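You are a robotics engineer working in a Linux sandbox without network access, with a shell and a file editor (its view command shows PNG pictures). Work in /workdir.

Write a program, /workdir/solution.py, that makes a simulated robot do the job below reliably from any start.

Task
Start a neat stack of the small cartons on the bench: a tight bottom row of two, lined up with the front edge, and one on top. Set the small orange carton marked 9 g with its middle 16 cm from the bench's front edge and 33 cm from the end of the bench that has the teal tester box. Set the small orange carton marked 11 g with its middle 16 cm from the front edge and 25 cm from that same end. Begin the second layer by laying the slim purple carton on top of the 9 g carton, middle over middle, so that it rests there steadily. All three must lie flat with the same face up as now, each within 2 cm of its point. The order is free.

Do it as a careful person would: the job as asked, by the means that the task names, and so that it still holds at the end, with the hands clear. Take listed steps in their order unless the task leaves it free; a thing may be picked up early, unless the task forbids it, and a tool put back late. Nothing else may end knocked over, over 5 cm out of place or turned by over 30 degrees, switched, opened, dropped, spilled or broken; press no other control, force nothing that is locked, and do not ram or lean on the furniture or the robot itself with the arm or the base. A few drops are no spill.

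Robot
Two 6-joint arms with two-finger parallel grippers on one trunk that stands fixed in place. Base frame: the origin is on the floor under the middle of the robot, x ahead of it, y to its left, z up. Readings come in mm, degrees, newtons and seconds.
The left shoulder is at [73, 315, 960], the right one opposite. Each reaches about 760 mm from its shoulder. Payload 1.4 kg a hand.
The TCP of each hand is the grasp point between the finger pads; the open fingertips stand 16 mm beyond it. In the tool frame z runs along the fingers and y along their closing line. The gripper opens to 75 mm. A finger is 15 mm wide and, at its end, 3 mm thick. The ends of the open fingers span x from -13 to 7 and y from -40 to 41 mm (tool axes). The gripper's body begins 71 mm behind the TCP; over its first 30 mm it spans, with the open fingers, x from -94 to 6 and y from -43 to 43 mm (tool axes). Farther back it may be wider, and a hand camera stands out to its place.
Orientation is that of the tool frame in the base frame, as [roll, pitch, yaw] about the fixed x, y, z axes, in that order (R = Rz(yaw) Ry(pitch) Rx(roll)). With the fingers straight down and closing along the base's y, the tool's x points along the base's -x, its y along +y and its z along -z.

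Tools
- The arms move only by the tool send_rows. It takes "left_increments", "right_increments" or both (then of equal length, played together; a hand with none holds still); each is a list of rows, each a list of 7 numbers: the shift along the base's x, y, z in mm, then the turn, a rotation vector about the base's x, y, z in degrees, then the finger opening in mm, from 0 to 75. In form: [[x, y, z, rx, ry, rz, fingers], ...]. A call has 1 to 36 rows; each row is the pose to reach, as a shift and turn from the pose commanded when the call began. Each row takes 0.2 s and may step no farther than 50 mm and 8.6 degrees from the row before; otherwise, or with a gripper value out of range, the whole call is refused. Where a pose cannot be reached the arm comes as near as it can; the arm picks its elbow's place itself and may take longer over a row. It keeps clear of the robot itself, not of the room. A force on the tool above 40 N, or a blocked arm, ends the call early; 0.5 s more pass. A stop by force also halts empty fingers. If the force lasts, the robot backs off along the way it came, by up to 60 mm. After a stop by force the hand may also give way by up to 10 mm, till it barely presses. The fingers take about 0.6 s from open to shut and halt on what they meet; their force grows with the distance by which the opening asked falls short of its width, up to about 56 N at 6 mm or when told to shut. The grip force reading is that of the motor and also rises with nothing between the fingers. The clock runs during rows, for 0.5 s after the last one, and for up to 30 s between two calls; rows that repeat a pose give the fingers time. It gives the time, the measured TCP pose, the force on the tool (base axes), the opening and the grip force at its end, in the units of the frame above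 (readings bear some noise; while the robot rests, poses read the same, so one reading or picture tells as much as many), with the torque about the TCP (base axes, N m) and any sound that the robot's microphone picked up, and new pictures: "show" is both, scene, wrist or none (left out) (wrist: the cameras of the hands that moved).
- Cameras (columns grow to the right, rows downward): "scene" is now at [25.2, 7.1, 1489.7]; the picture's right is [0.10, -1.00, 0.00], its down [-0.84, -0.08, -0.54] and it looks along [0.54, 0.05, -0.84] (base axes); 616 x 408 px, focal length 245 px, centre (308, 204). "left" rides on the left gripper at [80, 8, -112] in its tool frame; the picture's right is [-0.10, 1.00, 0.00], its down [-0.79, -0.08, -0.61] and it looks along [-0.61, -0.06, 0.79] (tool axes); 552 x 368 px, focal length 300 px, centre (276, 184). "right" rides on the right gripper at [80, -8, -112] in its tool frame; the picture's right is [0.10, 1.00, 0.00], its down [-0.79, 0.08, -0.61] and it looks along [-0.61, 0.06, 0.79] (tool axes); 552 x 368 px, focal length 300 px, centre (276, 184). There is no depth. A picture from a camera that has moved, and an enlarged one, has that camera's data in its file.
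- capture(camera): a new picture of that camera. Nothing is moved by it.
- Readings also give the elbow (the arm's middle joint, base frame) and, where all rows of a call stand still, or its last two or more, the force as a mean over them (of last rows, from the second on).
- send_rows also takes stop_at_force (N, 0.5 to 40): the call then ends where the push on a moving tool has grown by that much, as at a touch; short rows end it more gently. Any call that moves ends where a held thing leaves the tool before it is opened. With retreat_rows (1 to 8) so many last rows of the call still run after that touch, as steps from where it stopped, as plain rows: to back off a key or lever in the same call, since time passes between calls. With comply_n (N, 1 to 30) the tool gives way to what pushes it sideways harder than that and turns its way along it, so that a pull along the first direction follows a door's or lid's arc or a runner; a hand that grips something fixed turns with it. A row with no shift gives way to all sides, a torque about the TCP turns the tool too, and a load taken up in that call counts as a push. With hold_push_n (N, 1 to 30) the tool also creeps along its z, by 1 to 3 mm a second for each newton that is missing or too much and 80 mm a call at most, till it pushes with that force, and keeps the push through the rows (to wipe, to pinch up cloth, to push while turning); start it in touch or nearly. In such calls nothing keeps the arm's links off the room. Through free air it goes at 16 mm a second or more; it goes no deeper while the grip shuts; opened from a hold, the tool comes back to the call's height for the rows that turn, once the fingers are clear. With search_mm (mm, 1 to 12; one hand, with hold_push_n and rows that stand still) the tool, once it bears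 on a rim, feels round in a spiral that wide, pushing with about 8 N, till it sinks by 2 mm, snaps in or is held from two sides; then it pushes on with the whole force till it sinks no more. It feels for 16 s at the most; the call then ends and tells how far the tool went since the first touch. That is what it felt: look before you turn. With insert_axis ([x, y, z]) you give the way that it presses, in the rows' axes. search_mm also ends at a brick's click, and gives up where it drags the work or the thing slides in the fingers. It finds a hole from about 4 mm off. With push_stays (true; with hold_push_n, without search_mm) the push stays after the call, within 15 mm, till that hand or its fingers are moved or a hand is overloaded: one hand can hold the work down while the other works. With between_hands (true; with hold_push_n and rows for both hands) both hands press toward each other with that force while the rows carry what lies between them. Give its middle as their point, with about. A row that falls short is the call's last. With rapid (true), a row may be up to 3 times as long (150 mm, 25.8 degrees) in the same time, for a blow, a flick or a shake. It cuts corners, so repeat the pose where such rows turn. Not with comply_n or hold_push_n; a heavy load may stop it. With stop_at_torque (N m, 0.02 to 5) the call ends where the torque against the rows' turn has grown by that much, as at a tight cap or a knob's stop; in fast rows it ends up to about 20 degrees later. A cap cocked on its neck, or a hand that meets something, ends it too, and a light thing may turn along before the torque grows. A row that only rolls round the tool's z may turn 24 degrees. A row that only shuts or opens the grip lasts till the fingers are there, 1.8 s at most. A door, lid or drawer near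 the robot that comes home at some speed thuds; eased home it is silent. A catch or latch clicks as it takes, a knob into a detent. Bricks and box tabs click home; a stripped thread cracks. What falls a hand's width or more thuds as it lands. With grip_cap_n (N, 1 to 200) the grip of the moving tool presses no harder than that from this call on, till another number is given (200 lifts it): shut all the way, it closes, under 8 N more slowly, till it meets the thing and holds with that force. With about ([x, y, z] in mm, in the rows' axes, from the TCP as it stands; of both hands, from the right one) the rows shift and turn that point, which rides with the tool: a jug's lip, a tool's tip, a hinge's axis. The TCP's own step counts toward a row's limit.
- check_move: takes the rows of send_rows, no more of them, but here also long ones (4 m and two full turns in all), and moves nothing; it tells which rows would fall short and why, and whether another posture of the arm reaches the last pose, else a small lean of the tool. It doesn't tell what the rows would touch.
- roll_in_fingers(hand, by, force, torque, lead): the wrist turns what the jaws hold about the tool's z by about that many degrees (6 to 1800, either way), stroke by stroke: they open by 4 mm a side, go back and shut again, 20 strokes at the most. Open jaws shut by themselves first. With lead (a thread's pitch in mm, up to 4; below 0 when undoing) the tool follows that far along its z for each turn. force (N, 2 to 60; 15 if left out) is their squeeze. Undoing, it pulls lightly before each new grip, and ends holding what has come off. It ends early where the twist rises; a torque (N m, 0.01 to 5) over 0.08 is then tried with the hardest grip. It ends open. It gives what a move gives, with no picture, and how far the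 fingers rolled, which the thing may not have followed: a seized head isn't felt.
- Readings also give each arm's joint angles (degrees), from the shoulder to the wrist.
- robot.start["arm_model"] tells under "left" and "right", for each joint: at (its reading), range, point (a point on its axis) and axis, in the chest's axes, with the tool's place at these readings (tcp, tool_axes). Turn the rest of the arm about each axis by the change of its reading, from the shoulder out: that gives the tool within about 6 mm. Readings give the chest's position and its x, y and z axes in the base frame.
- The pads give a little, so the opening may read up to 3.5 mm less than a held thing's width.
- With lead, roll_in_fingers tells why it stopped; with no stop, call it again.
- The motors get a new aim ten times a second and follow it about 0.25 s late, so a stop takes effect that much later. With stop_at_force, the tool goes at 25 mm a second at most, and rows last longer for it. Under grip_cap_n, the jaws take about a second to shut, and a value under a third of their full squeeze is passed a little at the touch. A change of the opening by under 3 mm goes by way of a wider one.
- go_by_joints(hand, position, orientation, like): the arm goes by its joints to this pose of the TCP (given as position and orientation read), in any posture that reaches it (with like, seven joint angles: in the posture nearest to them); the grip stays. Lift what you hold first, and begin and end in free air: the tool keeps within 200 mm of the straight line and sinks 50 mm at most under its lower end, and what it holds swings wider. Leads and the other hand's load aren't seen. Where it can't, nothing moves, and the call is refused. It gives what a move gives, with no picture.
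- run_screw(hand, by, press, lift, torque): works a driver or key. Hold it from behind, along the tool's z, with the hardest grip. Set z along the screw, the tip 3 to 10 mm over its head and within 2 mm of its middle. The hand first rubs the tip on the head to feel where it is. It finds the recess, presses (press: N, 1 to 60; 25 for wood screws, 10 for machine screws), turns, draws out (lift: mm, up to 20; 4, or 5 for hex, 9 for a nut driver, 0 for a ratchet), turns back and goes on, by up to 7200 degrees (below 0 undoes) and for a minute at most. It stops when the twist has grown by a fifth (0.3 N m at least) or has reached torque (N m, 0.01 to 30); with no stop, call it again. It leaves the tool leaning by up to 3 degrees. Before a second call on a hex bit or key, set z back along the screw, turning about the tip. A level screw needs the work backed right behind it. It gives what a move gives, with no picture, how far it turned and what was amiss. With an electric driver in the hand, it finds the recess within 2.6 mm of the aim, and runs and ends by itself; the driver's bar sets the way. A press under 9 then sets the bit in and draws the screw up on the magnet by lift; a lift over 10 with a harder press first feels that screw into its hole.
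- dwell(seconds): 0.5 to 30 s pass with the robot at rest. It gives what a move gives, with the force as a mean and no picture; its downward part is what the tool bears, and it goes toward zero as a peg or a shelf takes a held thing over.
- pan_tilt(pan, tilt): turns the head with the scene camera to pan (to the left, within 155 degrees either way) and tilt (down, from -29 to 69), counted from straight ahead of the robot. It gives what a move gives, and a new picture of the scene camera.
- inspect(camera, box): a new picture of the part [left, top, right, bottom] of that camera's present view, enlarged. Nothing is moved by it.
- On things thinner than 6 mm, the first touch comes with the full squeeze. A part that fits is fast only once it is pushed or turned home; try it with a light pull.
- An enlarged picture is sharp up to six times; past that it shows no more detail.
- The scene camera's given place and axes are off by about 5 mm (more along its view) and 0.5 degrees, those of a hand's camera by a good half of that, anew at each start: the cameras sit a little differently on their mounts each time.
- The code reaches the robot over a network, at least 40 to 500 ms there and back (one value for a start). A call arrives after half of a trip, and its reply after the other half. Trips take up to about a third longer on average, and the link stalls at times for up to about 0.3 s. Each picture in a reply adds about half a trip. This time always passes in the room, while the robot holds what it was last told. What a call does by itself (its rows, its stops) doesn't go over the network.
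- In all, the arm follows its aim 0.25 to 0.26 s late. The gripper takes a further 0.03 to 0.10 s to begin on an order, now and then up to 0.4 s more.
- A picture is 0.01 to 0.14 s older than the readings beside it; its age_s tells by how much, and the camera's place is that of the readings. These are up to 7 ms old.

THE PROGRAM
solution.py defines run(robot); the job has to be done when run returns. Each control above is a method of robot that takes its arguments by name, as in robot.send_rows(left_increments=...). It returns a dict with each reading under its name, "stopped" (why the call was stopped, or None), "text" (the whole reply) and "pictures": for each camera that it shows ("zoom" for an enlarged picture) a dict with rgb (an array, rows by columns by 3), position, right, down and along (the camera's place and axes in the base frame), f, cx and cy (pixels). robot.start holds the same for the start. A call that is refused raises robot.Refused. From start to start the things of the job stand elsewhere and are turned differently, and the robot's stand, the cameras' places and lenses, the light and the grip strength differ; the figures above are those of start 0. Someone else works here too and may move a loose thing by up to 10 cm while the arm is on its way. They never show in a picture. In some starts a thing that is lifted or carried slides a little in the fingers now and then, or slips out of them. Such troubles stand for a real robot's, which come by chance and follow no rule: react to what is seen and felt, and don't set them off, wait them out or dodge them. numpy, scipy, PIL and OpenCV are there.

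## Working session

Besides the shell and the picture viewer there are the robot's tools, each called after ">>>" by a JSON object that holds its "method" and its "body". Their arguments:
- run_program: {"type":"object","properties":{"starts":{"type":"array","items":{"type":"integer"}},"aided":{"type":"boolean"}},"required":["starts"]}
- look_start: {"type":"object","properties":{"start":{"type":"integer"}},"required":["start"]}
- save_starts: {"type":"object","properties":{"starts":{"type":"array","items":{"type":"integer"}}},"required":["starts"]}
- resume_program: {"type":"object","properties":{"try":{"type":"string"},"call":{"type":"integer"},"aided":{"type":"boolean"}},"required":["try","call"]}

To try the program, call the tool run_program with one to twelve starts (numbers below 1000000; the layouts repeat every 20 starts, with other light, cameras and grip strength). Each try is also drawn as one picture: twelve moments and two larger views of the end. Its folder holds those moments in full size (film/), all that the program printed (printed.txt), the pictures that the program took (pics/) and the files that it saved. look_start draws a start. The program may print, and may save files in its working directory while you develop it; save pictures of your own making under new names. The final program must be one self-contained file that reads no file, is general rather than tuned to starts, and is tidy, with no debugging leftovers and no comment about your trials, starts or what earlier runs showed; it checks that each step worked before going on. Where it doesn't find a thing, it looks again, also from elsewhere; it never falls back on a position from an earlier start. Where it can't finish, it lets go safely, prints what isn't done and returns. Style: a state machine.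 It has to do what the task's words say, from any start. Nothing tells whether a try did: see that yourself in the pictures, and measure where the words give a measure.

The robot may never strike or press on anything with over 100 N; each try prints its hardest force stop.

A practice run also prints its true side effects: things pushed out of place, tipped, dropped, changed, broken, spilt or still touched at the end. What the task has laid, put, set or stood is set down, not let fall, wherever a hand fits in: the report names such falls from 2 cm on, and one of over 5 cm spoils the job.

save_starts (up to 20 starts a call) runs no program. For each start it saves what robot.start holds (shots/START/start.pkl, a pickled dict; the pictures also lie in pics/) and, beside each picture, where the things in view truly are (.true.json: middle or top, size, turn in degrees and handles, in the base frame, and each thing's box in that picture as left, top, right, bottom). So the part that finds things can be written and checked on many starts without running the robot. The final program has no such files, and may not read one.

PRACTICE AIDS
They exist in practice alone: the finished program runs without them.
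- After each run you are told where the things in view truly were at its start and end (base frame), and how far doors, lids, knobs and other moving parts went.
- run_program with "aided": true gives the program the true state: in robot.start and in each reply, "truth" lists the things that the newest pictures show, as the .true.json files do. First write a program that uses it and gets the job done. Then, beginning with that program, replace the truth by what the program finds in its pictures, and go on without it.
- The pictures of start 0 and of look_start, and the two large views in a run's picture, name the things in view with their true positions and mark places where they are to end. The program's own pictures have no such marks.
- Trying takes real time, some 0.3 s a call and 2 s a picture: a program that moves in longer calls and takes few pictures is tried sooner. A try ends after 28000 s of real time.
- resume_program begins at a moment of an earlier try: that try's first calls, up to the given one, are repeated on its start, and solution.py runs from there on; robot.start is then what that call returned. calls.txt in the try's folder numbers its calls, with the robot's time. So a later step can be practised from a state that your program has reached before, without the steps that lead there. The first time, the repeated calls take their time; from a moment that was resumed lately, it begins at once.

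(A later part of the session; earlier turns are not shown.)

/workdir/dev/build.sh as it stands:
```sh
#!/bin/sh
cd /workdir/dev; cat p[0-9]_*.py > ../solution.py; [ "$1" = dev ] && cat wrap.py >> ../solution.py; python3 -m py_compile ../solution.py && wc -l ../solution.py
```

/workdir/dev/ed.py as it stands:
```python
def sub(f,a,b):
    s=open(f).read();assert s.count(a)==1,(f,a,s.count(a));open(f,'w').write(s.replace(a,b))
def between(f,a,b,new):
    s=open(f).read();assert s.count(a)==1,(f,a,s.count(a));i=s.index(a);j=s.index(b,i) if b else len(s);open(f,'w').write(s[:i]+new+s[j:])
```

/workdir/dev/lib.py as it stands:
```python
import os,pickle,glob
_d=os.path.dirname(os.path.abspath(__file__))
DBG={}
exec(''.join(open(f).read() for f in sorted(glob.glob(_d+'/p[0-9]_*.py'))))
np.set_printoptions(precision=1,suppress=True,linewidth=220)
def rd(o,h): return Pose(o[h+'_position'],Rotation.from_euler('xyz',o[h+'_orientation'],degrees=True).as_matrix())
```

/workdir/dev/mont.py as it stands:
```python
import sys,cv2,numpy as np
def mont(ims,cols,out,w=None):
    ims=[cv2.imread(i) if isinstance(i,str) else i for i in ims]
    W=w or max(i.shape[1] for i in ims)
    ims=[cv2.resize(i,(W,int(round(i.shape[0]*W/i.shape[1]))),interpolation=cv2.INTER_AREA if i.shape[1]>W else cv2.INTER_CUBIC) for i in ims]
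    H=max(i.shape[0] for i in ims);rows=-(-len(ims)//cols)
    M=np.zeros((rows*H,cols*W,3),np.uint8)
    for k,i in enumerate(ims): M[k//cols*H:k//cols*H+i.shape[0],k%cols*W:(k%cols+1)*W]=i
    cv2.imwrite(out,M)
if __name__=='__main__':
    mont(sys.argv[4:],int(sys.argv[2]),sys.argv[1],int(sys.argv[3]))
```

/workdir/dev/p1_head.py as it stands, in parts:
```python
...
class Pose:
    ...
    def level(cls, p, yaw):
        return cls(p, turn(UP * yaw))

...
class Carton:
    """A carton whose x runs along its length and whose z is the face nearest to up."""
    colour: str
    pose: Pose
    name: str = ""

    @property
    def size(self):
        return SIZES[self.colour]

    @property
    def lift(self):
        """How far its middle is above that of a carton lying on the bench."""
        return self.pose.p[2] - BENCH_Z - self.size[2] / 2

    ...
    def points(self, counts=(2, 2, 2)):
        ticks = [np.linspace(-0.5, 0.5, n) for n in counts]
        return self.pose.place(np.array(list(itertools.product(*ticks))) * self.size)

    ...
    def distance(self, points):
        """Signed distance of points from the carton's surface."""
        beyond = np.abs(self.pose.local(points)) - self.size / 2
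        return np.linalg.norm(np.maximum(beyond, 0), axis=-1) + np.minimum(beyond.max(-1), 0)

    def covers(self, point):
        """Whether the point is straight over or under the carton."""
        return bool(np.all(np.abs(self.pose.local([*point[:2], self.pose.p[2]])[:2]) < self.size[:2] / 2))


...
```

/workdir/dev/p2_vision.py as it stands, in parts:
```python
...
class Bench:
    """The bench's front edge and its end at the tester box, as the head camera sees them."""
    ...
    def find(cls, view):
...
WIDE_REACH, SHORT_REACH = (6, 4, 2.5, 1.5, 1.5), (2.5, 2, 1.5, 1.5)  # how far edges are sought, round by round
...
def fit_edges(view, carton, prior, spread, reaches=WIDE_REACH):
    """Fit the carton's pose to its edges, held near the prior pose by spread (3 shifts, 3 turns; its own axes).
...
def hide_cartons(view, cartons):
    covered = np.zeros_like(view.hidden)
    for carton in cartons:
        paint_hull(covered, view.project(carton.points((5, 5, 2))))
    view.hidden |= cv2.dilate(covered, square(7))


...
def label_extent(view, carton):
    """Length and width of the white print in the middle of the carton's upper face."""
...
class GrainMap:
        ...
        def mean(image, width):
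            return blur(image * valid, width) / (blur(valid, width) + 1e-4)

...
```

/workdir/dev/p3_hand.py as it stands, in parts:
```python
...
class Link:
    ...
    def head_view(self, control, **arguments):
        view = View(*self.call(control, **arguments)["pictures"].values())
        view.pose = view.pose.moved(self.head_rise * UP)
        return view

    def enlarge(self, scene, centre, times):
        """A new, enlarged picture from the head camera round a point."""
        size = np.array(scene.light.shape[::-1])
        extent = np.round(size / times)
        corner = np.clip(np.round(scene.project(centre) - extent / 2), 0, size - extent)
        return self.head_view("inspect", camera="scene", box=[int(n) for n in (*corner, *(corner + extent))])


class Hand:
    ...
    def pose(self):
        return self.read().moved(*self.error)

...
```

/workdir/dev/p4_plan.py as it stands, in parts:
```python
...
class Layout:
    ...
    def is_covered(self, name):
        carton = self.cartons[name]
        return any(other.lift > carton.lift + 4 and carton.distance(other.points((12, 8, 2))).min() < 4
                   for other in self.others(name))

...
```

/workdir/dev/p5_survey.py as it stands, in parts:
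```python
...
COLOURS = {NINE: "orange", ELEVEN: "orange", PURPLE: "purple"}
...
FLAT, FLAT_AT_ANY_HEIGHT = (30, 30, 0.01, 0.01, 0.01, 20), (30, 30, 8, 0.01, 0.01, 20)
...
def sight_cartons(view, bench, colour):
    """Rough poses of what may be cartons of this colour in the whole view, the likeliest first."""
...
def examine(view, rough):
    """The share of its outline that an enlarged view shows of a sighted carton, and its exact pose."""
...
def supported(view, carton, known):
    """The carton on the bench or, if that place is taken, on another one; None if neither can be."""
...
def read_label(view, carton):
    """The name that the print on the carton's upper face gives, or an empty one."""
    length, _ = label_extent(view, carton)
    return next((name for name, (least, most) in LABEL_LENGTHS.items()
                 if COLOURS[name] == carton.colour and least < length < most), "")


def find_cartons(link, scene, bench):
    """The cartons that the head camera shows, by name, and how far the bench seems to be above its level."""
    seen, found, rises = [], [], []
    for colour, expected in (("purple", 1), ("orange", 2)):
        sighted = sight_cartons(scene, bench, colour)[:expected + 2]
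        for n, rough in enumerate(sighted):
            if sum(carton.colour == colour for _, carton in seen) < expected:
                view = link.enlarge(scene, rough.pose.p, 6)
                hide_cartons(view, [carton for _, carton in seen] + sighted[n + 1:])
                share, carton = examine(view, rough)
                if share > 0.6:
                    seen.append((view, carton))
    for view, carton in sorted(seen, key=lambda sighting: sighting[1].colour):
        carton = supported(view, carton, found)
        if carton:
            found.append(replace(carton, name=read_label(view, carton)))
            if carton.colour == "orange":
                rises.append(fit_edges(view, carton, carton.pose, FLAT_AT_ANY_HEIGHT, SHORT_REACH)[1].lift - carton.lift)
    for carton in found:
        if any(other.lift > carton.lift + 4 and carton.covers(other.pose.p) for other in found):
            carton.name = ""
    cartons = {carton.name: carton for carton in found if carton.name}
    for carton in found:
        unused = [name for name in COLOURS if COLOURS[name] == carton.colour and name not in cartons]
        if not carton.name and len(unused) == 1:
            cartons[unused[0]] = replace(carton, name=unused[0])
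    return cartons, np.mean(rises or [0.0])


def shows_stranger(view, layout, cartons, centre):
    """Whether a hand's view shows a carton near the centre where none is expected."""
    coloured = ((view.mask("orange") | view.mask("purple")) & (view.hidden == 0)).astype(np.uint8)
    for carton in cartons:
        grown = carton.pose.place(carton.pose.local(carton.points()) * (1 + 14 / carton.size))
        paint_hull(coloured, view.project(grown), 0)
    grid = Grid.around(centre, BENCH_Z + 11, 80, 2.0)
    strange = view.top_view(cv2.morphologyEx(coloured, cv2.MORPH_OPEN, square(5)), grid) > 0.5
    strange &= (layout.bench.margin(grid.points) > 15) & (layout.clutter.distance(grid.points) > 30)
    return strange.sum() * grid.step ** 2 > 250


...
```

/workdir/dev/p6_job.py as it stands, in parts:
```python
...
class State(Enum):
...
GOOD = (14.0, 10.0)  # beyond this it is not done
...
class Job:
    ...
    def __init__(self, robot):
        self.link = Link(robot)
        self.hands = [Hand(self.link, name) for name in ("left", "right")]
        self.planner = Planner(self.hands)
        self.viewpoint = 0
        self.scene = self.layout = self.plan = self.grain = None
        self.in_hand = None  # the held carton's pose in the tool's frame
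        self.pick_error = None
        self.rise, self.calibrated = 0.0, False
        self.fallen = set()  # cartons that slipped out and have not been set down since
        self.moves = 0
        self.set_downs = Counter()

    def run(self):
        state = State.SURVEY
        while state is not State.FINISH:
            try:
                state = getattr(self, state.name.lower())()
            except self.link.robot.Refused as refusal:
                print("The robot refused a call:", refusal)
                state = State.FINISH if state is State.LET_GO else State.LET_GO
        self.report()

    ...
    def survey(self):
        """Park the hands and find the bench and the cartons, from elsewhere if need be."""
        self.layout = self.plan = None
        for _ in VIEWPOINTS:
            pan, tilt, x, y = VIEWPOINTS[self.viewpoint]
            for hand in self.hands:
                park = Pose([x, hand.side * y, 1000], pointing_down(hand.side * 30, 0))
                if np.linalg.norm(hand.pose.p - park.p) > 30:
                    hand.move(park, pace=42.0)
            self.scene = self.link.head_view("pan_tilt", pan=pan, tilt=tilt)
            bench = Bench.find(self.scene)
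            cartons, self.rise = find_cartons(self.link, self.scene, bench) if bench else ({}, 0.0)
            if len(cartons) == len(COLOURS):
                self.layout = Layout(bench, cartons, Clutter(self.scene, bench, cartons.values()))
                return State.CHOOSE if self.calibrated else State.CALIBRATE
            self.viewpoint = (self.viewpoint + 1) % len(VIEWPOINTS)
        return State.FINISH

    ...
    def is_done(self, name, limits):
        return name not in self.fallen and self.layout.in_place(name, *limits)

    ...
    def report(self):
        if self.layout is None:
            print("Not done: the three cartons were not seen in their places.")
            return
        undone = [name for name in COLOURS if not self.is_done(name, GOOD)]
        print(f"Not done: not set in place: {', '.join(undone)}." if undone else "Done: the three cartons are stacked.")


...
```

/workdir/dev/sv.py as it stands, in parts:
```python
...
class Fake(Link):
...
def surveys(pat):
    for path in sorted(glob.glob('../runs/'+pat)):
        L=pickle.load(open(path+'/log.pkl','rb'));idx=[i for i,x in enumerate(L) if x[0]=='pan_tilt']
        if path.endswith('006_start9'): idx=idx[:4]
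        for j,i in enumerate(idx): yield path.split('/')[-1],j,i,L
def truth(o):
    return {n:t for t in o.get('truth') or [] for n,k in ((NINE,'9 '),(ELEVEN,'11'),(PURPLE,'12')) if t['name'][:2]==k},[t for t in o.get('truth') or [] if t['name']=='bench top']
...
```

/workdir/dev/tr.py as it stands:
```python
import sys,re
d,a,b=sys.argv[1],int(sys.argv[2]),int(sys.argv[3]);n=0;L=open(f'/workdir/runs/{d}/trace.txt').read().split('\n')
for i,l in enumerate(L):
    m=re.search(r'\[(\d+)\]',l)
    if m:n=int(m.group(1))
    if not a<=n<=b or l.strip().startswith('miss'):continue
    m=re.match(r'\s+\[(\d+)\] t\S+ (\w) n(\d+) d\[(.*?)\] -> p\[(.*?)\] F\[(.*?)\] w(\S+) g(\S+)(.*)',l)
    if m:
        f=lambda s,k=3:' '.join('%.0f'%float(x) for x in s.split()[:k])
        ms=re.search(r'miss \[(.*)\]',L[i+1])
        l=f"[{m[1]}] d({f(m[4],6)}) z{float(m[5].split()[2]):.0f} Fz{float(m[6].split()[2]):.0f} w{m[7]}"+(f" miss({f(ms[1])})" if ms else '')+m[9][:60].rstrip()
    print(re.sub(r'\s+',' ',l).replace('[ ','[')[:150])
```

View /workdir/runs/009_start47/film.png

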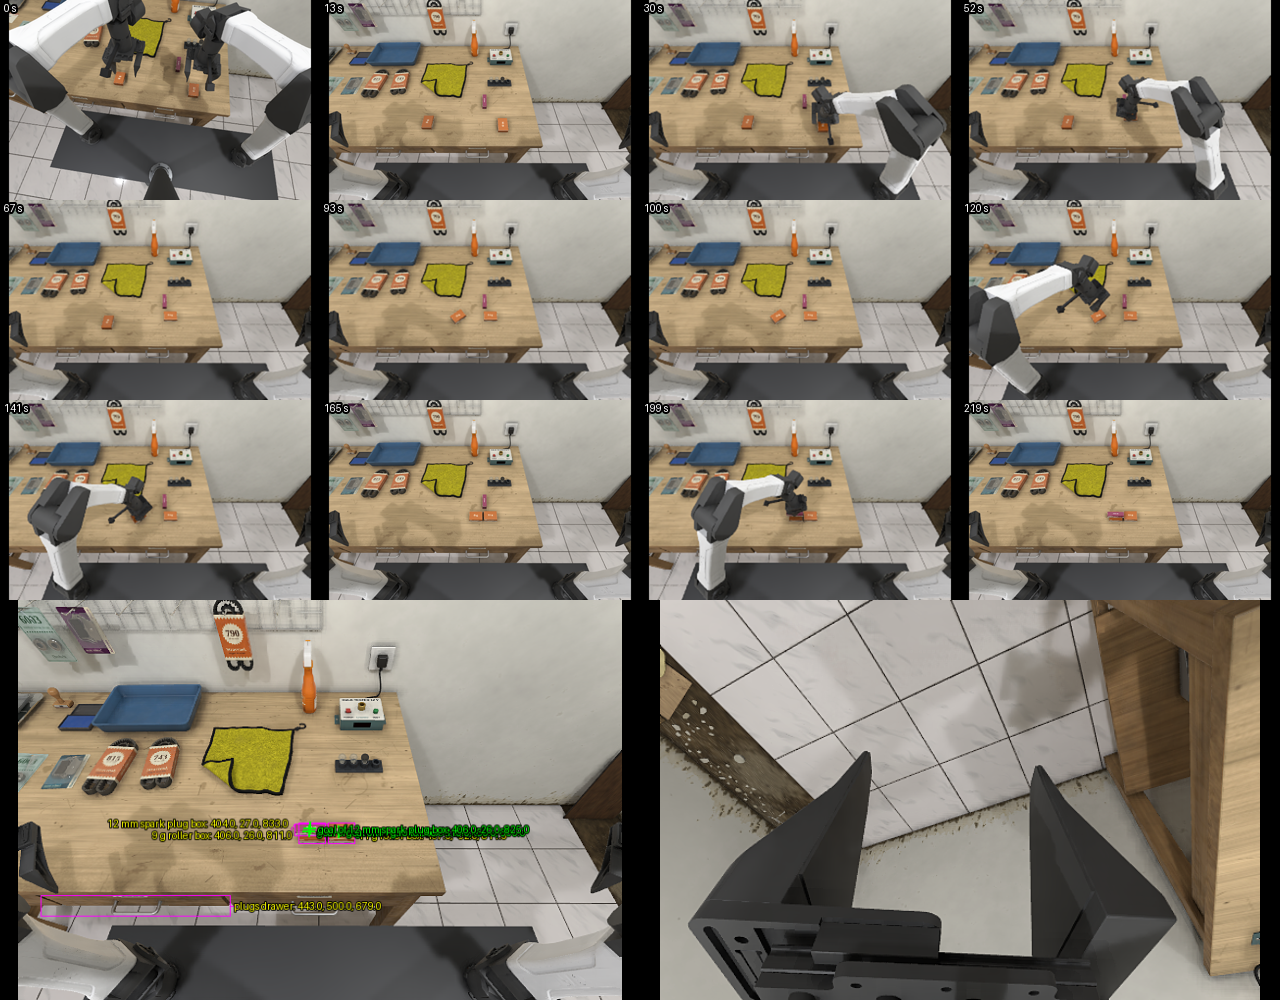

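```bash
cd /workdir/dev; python3 tr.py 009_start47 36 72 | cut -c1-160; echo; python3 tr.py 009_start41 8 36 | cut -c1-160
```

```text
 [36] fit purple q0.94 d[-0. 0. -0. -0. -0. 0.] at[501.2 -25.5 811.5] yaw-0.8 tilt0.0
 [37] fit orange q0.99 d[0. 0. -0. -0. 0. -0.] at[368.1 274.1 811. ] yaw-0.2 tilt0.0
 [38] fit orange q0.93 d[-11.3 0.8 22. -0. 0. -0.1] at[392.7 -53.5 833. ] yaw-89.9 tilt0.0
 rise 5.6
 9 g carton [368.1 274.1 811. ] yaw -0.2 tilt 0.0 off [-37.9 249.6 0. ]
 11 g carton [404.6 -55.3 811. ] yaw -89.9 tilt 0.0 off [-1.5 0.2 0. ]
 purple carton [501.2 -25.5 811.5] yaw -0.8 tilt 0.0 off [133. -299.6 -22. ]
== choose [38]
 plan 9 g carton left c1.9 lean20 s0 o75.0 h24 stop[-1.9 12.5] bend[0. 0.] goal[406.1 24.5 811. ] -90
== approach [39]
[40] d(182 -240 -116 5 -19 -30) z888 Fz1 w74.7 miss(0 1 -0)
 [41] fit orange q0.92 d[5.2 -2.8 -2.4 -1. -3.7 -0. ] at[373.4 271.3 808.6] yaw-0.2 tilt3.9 TRUE [371.0, 276.0, 811.0] -180.0 0
[42] d(2 -4 -4 -2 -5 0) z878 Fz0 w74.7 miss(1 -1 2)
 [43] fit orange q0.89 d[1. -0.4 1.5 0. -0.1 -0. ] at[369.2 273.7 812.5] yaw-0.2 tilt0.1 TRUE [371.0, 276.0, 811.0] -180.0 0
== grasp [43]
[44] d(13 3 -64 1 1 -0) z821 Fz5 w74.6 miss(-1 0 0)
 [45] fit orange q0.86 d[0.5 2. -0.2 -0.2 0.3 0.2] at[368.6 276.1 810.8] yaw-0.0 tilt0.3 TRUE [371.0, 276.0, 811.0] -180.0 0
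[46] d(0 0 0 -0 0 -0) z821 Fz3 w49.9
 error [-1.5 -0.2 2.3 1.2 3.6 -0.1] held [368.1 271.4 811. ] yaw -0.3 tilt 0.1
 TRUE [371.0, 273.0, 811.0] 180.0 0
== carry [46]
[47] d(6 1 36 -1 -2 -0) z846 Fz-3 w49.9 miss(1 -0 1)
 [48] fit orange q0.89 d[-1.7 0.5 1.4 0. 1.2 -0. ] at[367.1 274.4 837.2] yaw-0.2 tilt0.9 TRUE [371.0, 276.0, 835.0] 180.0 0
[49] d(30 -242 -10 5 -2 -86) z844 Fz-0 w20.1 miss(-4 42 0) STOP stopped in row 26 (left hand): the held thing left the
== release [49]
[50] d(0 0 0 0 0 0) z844 Fz-1 w63.5
== retreat [50]
[51] d(-4 15 96 -1 -1 -0) z934 Fz-3 w63.5 miss(-1 1 3)
== survey [51]
[52] d(-226 421 60 2 26 99) z1001 Fz-2 w74.7 miss(-1 3 4)
 [54] fit purple q0.93 d[-0. 0. -0. -0. -0. 0.] at[501.2 -25.6 811.5] yaw-0.9 tilt0.0
 [55] fit orange q1.00 d[0. -0. -0. 0. 0. -0.] at[402.8 119.1 811. ] yaw-51.0 tilt0.0
 [56] fit orange q0.86 d[-0. 0. 0. 0. -0. -0.] at[404. -54.4 811. ] yaw-89.8 tilt0.0
 rise 5.0
 9 g carton [402.8 119.1 811. ] yaw -51.0 tilt 0.0 off [-3.2 94.7 0. ]
 11 g carton [404. -54.4 811. ] yaw -89.8 tilt 0.0 off [-2.1 1.2 0. ]
 purple carton [501.2 -25.6 811.5] yaw -0.9 tilt 0.0 off [98.3 -144.6 -22. ]
== choose [56]
 plan 9 g carton left c0.8 lean20 s0 o75.0 h24 stop[-0.5 14.2] bend[0. 0.] goal[406.1 24.4 811. ] -90
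== approach [57]
[58] d(223 -383 -119 1 -22 -80) z886 Fz1 w74.7 miss(-2 1 1)
 [59] fit orange q0.90 d[-2.3 -6.3 0.1 -2.4 0.4 -0.5] at[400.5 112.8 811.1] yaw-51.5 tilt2.4 TRUE [406.0, 122.0, 811.0] 129.0 0
[60] d(-2 -2 -12 -2 1 -1) z875 Fz2 w74.7 miss(-2 1 -3)
[61] d(4 -3 9 -1 -1 -0) z876 Fz-1 w74.7 miss(-2 1 -1)
 [62] fit orange q0.89 d[1.8 1.2 0.4 -0.2 0.1 0.2] at[404.6 120.3 811.4] yaw-50.8 tilt0.2 TRUE [406.0, 122.0, 811.0] 129.0 0
== grasp [62]
[63] d(6 -9 -63 1 1 1) z822 Fz3 w74.6 miss(-1 2 1)
 [64] fit orange q0.84 d[-0.6 -2.6 0.9 0.6 0.3 -0.2] at[402.3 116.5 811.9] yaw-51.2 tilt0.6 TRUE [406.0, 122.0, 811.0] 129.0 0
[65] d(5 -6 4 0 -0 -0) z822 Fz1 w74.7 miss(-0 4 1)
 [66] fit orange q0.85 d[-0.1 -0.3 0.3 -0.1 0.1 -0. ] at[402.7 118.8 811.3] yaw-51.0 tilt0.2 TRUE [406.0, 122.0, 811.0] 129.0 0
[67] d(0 0 0 -0 0 0) z823 Fz2 w49.4
 error [-1.2 4.5 1.3 3.3 2.7 0.5] held [403.1 119.3 811. ] yaw -50.5 tilt 0.5
 TRUE [406.0, 122.0, 811.0] 129.0 0
== carry [67]
[68] d(1 0 37 -1 -1 -0) z849 Fz-1 w35.0 miss(-1 0 2)
 [69] fit orange q0.56 d[9.7 -9.3 -25.7 12.3 10. 0. ] at[411.5 110. 811.6] yaw-51.0 tilt15.7 TRUE [406.0, 120.0, 811.0] 127.0 0
== release [69]
[70] d(0 0 0 0 0 0) z850 Fz-2 w64.0
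== retreat [70]
[71] d(-11 14 91 -0 -0 0) z941 Fz-3 w64.0 miss(-1 1 4)
== survey [71]
[72] d(-228 383 52 0 28 79) z999 Fz-2 w75.0 miss(-2 3 0)

 [8] fit purple q0.98 d[0. -0. 0. 0. 0. 0.] at[636.8 -129.7 811.5] yaw0.3 tilt0.0
 [9] fit orange q0.99 d[0. 0. 0. 0. -0. -0.] at[504.8 -175.8 811. ] yaw0.2 tilt0.0
 [10] fit orange q0.95 d[0. 0. -0. -0. -0. -0.] at[487.2 135.1 811. ] yaw-0.1 tilt0.0
 rise -0.1
 11 g carton [504.8 -175.8 811. ] yaw 0.2 tilt 0.0 off [-1.5 -122.3 0. ]
 9 g carton [487.2 135.1 811. ] yaw -0.1 tilt 0.0 off [-19. 108.7 0. ]
 purple carton [636.8 -129.7 811.5] yaw 0.3 tilt 0.0 off [149.6 -264.8 -22. ]
== choose [10]
 plan 11 g carton right c1.2 lean25 s0 o75.0 h24 stop[0. 0.] bend[0. 0.] goal[506.3 -53.6 811. ] 90
== approach [11]
[12] d(315 336 -120 -6 -24 30) z888 Fz2 w75.0 miss(0 -2 2)
 [13] fit orange q0.89 d[12.3 6.4 3.3 1.9 -4.1 -5.6] at[517.2 -169.5 814.3] yaw-5.4 tilt4.5 TRUE [507.0, -173.0, 811.0] 180.0 0
[14] d(7 11 5 2 -6 -6) z882 Fz-0 w75.0 miss(1 -0 2)
 [15] fit orange q0.88 d[1. 2.7 1.8 0.5 -0.2 0.3] at[505.9 -173.1 812.8] yaw0.5 tilt0.5 TRUE [507.0, -173.0, 811.0] 180.0 0
== grasp [15]
[16] d(21 1 -63 0 1 1) z825 Fz1 w75.0 miss(-2 -0 -0)
 [17] fit orange q0.76 d[1.2 -1.5 1. 0.3 0.4 0.2] at[506.1 -177.4 812. ] yaw0.4 tilt0.6 TRUE [507.0, -173.0, 811.0] 180.0 0
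[18] d(0 0 0 0 0 0) z826 Fz1 w49.9
 error [-8.2 -7. -3.8 -2.7 3.9 5.1] held [504.8 -173.8 811. ] yaw 0.4 tilt 0.1
 TRUE [507.0, -172.0, 811.0] -180.0 0
== carry [18]
[19] d(4 -1 38 1 -2 0) z852 Fz-0 w25.2 miss(-0 2 2) STOP stopped in row 4 (right hand): the held thing left the
 [20] fit orange q0.49 d[6.2 -0.4 -27. -0. 6.5 0. ] at[511. -174.3 809.8] yaw0.4 tilt6.6 TRUE [506.0, -172.0, 811.0] 178.0 0
== release [20]
[21] d(0 0 0 0 0 0) z852 Fz1 w64.3
== retreat [21]
[22] d(-18 1 96 0 -1 -0) z940 Fz-1 w64.3 miss(1 -3 2)
== survey [22]
[23] d(-318 -340 57 11 28 -28) z1004 Fz-3 w74.7 miss(-1 -0 -0)
 [25] fit purple q0.97 d[0. -0. 0. 0. 0. 0.] at[636.8 -129.7 811.5] yaw0.2 tilt0.0
 [26] fit orange q0.95 d[0. 0. -0. 0. -0. 0.] at[487.2 135.1 811. ] yaw0.0 tilt0.0
 [27] fit orange q1.00 d[-0. 0. 0. 0. -0. 0.] at[504.4 -174.4 811. ] yaw-1.6 tilt0.0
 rise -0.2
 9 g carton [487.2 135.1 811. ] yaw 0.0 tilt 0.0 off [-19. 108.7 0. ]
 11 g carton [504.4 -174.4 811. ] yaw -1.6 tilt 0.0 off [-1.9 -120.9 0. ]
 purple carton [636.8 -129.7 811.5] yaw 0.2 tilt 0.0 off [149.5 -264.8 -22. ]
== choose [27]
 plan 11 g carton right c1.1 lean20 s0 o75.0 h24 stop[0. 0.] bend[0. 0.] goal[506.3 -53.6 811. ] 90
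== approach [28]
[29] d(321 337 -120 -9 -20 27) z893 Fz1 w74.7 miss(-0 1 1)
 [30] fit orange q0.90 d[-1.4 -2.4 -2.7 -0.6 -0.3 -0.5] at[503.1 -176.8 808.3] yaw-2.2 tilt0.6 TRUE [506.0, -172.0, 811.0] 178.0 0
[31] d(-1 -4 -12 -1 -0 -1) z880 Fz1 w74.7 miss(-0 -1 -1)
 [32] fit orange q0.88 d[0.3 -0.4 0.3 -0.3 -0. -0.2] at[504.7 -174.8 811.3] yaw-1.8 tilt0.3 TRUE [506.0, -172.0, 811.0] 178.0 0
== grasp [32]
[33] d(15 0 -56 -0 -0 -0) z823 Fz1 w74.7 miss(-1 -3 -2)
 [34] fit orange q0.00 d[0. 0. 0. 0. 0. 0.] at[504.4 -174.4 811. ] yaw-1.6 tilt0.0 TRUE [484.0, -77.0, 811.0] 177.0 0
 error [-6.8 -5.6 -1.4 -1.8 4.1 5.8] held
 TRUE [484.0, -77.0, 811.0] 177.0 0
== abort [34]
== retreat [34]
[35] d(-13 2 103 0 -2 -0) z911 Fz-2 w74.7 miss(1 -1 1)
== survey [35]
[36] d(-323 -336 83 10 21 -27) z1002 Fz-2 w74.7 miss(-2 -0 1)
```

```bash
cd /workdir/dev; cat pics.py sv.py t22.py; grep -n "rise" ../runs/009_start4*/trace.txt | awk '{print $1,$3}' | sed 's/.*start//; s/\/trace.txt:[0-9]*://' | awk '{a[$1]=a[$1]" "$2} END{for(k in a)print k,a[k]}' | sort; grep -n "plan purple" -A12 ../runs/009_start45/trace.txt | grep fit | cut -c1-60
```

```text
import sys,pickle,numpy as np
from mont import mont
# usage: pics.py cols width run:n run:n ...
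ims=[];C={}
for a in sys.argv[3:]:
    r,n=a.split(':')
    if r not in C: C[r]=pickle.load(open(f'/workdir/runs/{r}/log.pkl','rb'))
    while not C[r][int(n)][2]["pictures"]: n=int(n)+1
    ims.append(np.ascontiguousarray(list(C[r][int(n)][2]['pictures'].values())[0]['rgb'][...,::-1]))
mont(ims,int(sys.argv[1]),'/tmp/m.png',int(sys.argv[2]))
from lib import *
import re,sys
class Fake(Link):
    def __init__(s,L,i,rise):
        s.head_rise=rise;s.z=[]
        for c,k,o in L[i+1:]:
            if c!='inspect':break
            s.z.append((np.array(k['box']),o))
        s.pt=L[i][2];s.far=0
    def call(s,c,**k):
        if c=='pan_tilt':return s.pt
        b,o=min(s.z,key=lambda z:np.abs(z[0]-k['box']).sum());s.far=max(s.far,np.abs(b-k['box']).max());return o
def surveys(pat):
    for path in sorted(glob.glob('../runs/'+pat)):
        L=pickle.load(open(path+'/log.pkl','rb'));idx=[i for i,x in enumerate(L) if x[0]=='pan_tilt']
        if path.endswith('006_start9'): idx=idx[:4]
        for j,i in enumerate(idx): yield path.split('/')[-1],j,i,L
def truth(o):
    return {n:t for t in o.get('truth') or [] for n,k in ((NINE,'9 '),(ELEVEN,'11'),(PURPLE,'12')) if t['name'][:2]==k},[t for t in o.get('truth') or [] if t['name']=='bench top']
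import lib,atexit
_CF='/tmp/rough.pkl';_C=pickle.load(open(_CF,'rb')) if os.path.exists(_CF) else {};_sc=lib.sight_cartons
def _cached(v,b,col):
    key=(float(v.light.sum()),round(float(v.pose.p[2])),col)
    if key not in _C:_C[key]=[(k.pose.p,k.pose.R) for k in _sc(v,b,col)]
    return [Carton(col,Pose(*x)) for x in _C[key]]
lib.sight_cartons=_cached;atexit.register(lambda:pickle.dump(_C,open(_CF,'wb')))
from sv import *
R=[];import lib;ex=lib.examine;Q=[]
def spy(v,r):
    o=ex(v,r);Q.append((r.colour,round(o[0],2),v.hidden.mean()>0));return o
lib.examine=spy
for run,j,i,L in surveys(sys.argv[1]):
    if j==0:
        f=Fake(L,i,0);sc=f.head_view('pan_tilt');b=Bench.find(sc);rise=-find_cartons(f,sc,b)[1];off=None
    f=Fake(L,i,rise);sc=f.head_view('pan_tilt');b=Bench.find(sc);C,r=find_cartons(f,sc,b);T,B=truth(L[i][2])
    if len(C)<3: print('MISSING',run,i,list(C));continue
    B=B[0];bc=np.array(B.get('centre',B.get('top')))
    for n,c in C.items():
        if n not in T: continue
        t=T[n];ff,fe=b.measure(c.pose.p);e=np.array([ff-(t['centre'][0]-bc[0]+400),fe-(t['centre'][1]-bc[1]+800),c.pose.p[2]-t['centre'][2],wrap(c.pose.yaw-b.front.yaw-t['yaw'],180)])
        cov=any(o.lift>c.lift+4 and c.covers(o.pose.p) for o in C.values());row=c.colour=='orange' and np.linalg.norm(C[NINE].pose.p-C[ELEVEN].pose.p)<95
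        R.append((run,i,n,'covered' if cov else 'top' if c.lift>4 else 'row' if row else 'alone',e,np.linalg.norm(c.pose.p[:2]-b.point(160,290)[:2])<60))
for kind in('alone','row','covered','top'):
    A=np.array([r[4] for r in R if r[3]==kind and r[5]]);print(kind,len(A),'mean',A.mean(0),'sd',A.std(0),'max',np.abs(A).max(0))
D={}
for r in R:
    if r[5]:D.setdefault(r[0],[]).append(r)
for run,rs in D.items():
    m=np.median([r[4] for r in rs],0)
    for r in rs:
        if np.linalg.norm((r[4]-m)[:3])>3 or abs(r[4][3])>2: print(' odd',r[:4],r[4]-m)
for col in('orange','purple'):print(col,np.sort([q[1] for q in Q if q[0]==col])[:30].round(2).tolist())
40  -7.7 -0.3 -1.3 4.1 -0.3 1.0
41  -4.6 -0.1 -0.2 -1.7 3.0 0.3 6.8
42  -0.2 2.0 4.1 1.1 7.5
43  -3.4 -0.1 2.6 2.9 3.1 4.5
44  5.8 0.4 -0.5 -1.4 0.7 1.3
45  -1.5 2.0 -1.6 3.5
46  -10.1 -0.6 2.0 -2.4 3.0
47  -10.6 -1.3 5.6 5.0 5.3 4.6 4.8
48  -7.5 -1.8 -0.5 -2.5 1.1 4.5
49  -2.9 -4.1 -1.6 2.5
135-      [62] fit purple q0.94 d[ 7.6  8.2 -4.3  2.4 -3.1 -
140-      [65] fit purple q0.91 d[-0.6  2.7  1.5  0.5  0.4  
```

```bash
cd /workdir/dev; python3 pics.py 3 552 009_start45:62 009_start45:65 009_start45:72 009_start45:86 009_start45:8 009_start45:3
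```

```text
(no output)
```

View /tmp/m.png

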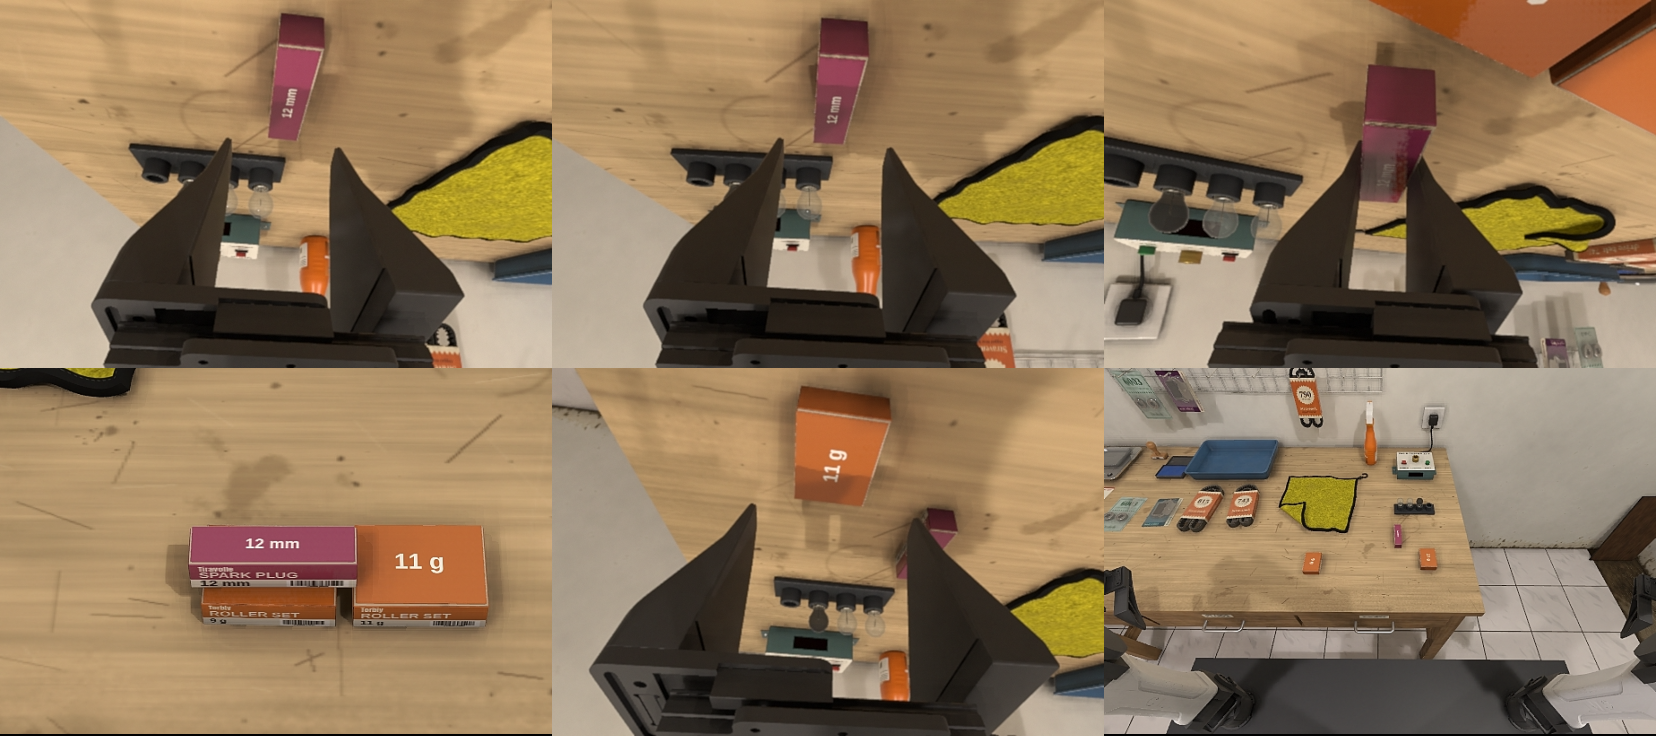

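```bash
cd /workdir/dev; cat > t26.py <<'EOF'
from sv import *
import lib
R=[];rl=lib.read_label;ex=lib.examine;cur=[];Q={}
def spy2(v,r):
    o=ex(v,r);Q[id(v)]=o[0];return o
lib.examine=spy2
def spy(v,c):
    n=rl(v,c);cur.append((c,lib.label_extent(v,c),n,Q[id(v)]));return n
lib.read_label=spy
for run,j,i,L in surveys(sys.argv[1]):
    if j==0:
        f=Fake(L,i,0);sc=f.head_view('pan_tilt');b=Bench.find(sc);rise=-find_cartons(f,sc,b)[1]
        if abs(rise)<3:rise=0
    cur.clear();f=Fake(L,i,rise if j else 0);sc=f.head_view('pan_tilt');b=Bench.find(sc);C,r=find_cartons(f,sc,b);T,B=truth(L[i][2])
    if len(C)<3: print('MISSING',run,i,list(C));continue
    for c,e,n,q in cur:
        tn=min(T,key=lambda k:np.linalg.norm(np.array(T[k]['centre'])-c.pose.p)+1000*(COLOURS[k]!=c.colour))
        cov=any(o.lift>c.lift+4 and c.covers(o.pose.p) for o in C.values())
        R.append((run,i,tn,cov,e,n,q))
for n in COLOURS:
    A=np.array([[*r[4],r[6]] for r in R if r[2]==n and not r[3]]);print(n,len(A),'min',A.min(0),'max',A.max(0),'mean',A.mean(0),'shares',np.sort(A[:,2])[:8].round(2).tolist())
print('covered shares',np.sort([r[6] for r in R if r[3]]).round(2).tolist())
for r in R:
    if not r[3] and r[5]!=r[2]:print(r)
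EOF
time python3 t26.py '00[89]_*'
```

```text
9 g carton 74 min [19.  13.   0.8] max [20.  13.5  1. ] mean [19.7 13.3  1. ] shares [0.81, 0.84, 0.86, 0.86, 0.88, 0.89, 0.89, 0.9]
11 g carton 90 min [24.  11.5  0.8] max [25.  12.2  1. ] mean [24.7 11.9  0.9] shares [0.77, 0.78, 0.8, 0.8, 0.8, 0.81, 0.82, 0.82]
purple carton 90 min [26.   5.5  0.7] max [27.5  6.5  1. ] mean [26.9  6.   1. ] shares [0.72, 0.74, 0.74, 0.79, 0.8, 0.8, 0.81, 0.84]
covered shares [0.62, 0.62, 0.65, 0.66, 0.69, 0.7, 0.7, 0.73, 0.73, 0.76, 0.76, 0.76, 0.77, 0.79, 0.83, 0.85]
real	4m11.147s
user	3m56.054s
sys	0m7.072s
```

```bash
cd /workdir/dev; cat ed.py; cat > e30.py <<'EOF'
from ed import *
between('p5_survey.py','def find_cartons(','def shows_stranger(','''def is_credible(view, carton, share, known):
    """Whether enough of the outline was found; less will do with its print read or with a carton close by."""
    crowded = any(carton.distance(other.points((12, 8, 2))).min() < 15 for other in known)
    return share > (0.5 if crowded or read_label(view, carton) else 0.75)


def by_name(found):
    """The cartons by name. One whose print is covered or turned away gets the name that its colour has left."""
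    cartons, nameless = {}, []
    for carton in found:
        covered = any(other.lift > carton.lift + 4 and carton.covers(other.pose.p) for other in found)
        if carton.name and not covered:
            cartons[carton.name] = carton
        else:
            nameless.append(replace(carton, turned_over=not covered))
    for carton in nameless:
        unused = [name for name in COLOURS if COLOURS[name] == carton.colour and name not in cartons]
        if len(unused) == 1:
            cartons[unused[0]] = replace(carton, name=unused[0])
    return cartons


def find_cartons(link, scene, bench):
    """The cartons that the head camera shows, by name, and how far the bench seems to be above its level."""
    seen, found, rises = [], [], []
    for colour, expected in (("purple", 1), ("orange", 2)):
        sighted = sight_cartons(scene, bench, colour)[:expected + 2]
        for n, rough in enumerate(sighted):
            known = [carton for _, carton in seen]
            if sum(carton.colour == colour for carton in known) < expected:
                view = link.enlarge(scene, rough.pose.p, 6)
                hide_cartons(view, known + sighted[n + 1:])
                share, carton = examine(view, rough)
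                if is_credible(view, carton, share, known):
                    seen.append((view, carton))
    for view, carton in sorted(seen, key=lambda sighting: sighting[1].colour):
        carton = supported(view, carton, found)
        if carton:
            found.append(replace(carton, name=read_label(view, carton)))
            if carton.colour == "orange":
                _, floating = fit_edges(view, carton, carton.pose, FLAT_AT_ANY_HEIGHT, SHORT_REACH)
                rises.append(floating.lift - carton.lift)
    return by_name(found), np.mean(rises or [0.0])


''')
sub('p1_head.py','''    name: str = ""
''','''    name: str = ""
    turned_over: bool = False  # its upper face is in plain view and lacks the print of its top
''')
sub('p6_job.py','''        self.moves = 0
''','''        self.turned_over = set()
        self.moves = 0
''')
sub('p6_job.py','''                return State.CHOOSE if self.calibrated else State.CALIBRATE
''','''                self.turned_over = {name for name, carton in cartons.items() if carton.turned_over
                                    or (name in self.turned_over and self.layout.is_covered(name))}
                return State.CHOOSE if self.calibrated else State.CALIBRATE
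''')
between('p6_job.py','        undone = [name','\n\ndef run(','''        faults = [f"the {name} is not set in its place" for name in COLOURS if not self.is_done(name, GOOD)]
        faults += [f"the {name} does not have its top up" for name in sorted(self.turned_over)]
        print(f"Not done: {'; '.join(faults)}." if faults else "Done: the three cartons are stacked.")
''')
EOF
PYTHONPATH=. python3 e30.py; ./build.sh dev; tail -15 p6_job.py
```

```text
def sub(f,a,b):
    s=open(f).read();assert s.count(a)==1,(f,a,s.count(a));open(f,'w').write(s.replace(a,b))
def between(f,a,b,new):
    s=open(f).read();assert s.count(a)==1,(f,a,s.count(a));i=s.index(a);j=s.index(b,i) if b else len(s);open(f,'w').write(s[:i]+new+s[j:])
1489 ../solution.py
            self.retreat()
        self.layout = None
        return State.FINISH

    def report(self):
        if self.layout is None:
            print("Not done: the three cartons were not seen in their places.")
            return
        faults = [f"the {name} is not set in its place" for name in COLOURS if not self.is_done(name, GOOD)]
        faults += [f"the {name} does not have its top up" for name in sorted(self.turned_over)]
        print(f"Not done: {'; '.join(faults)}." if faults else "Done: the three cartons are stacked.")


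def run(robot):
    Job(robot).run()
```

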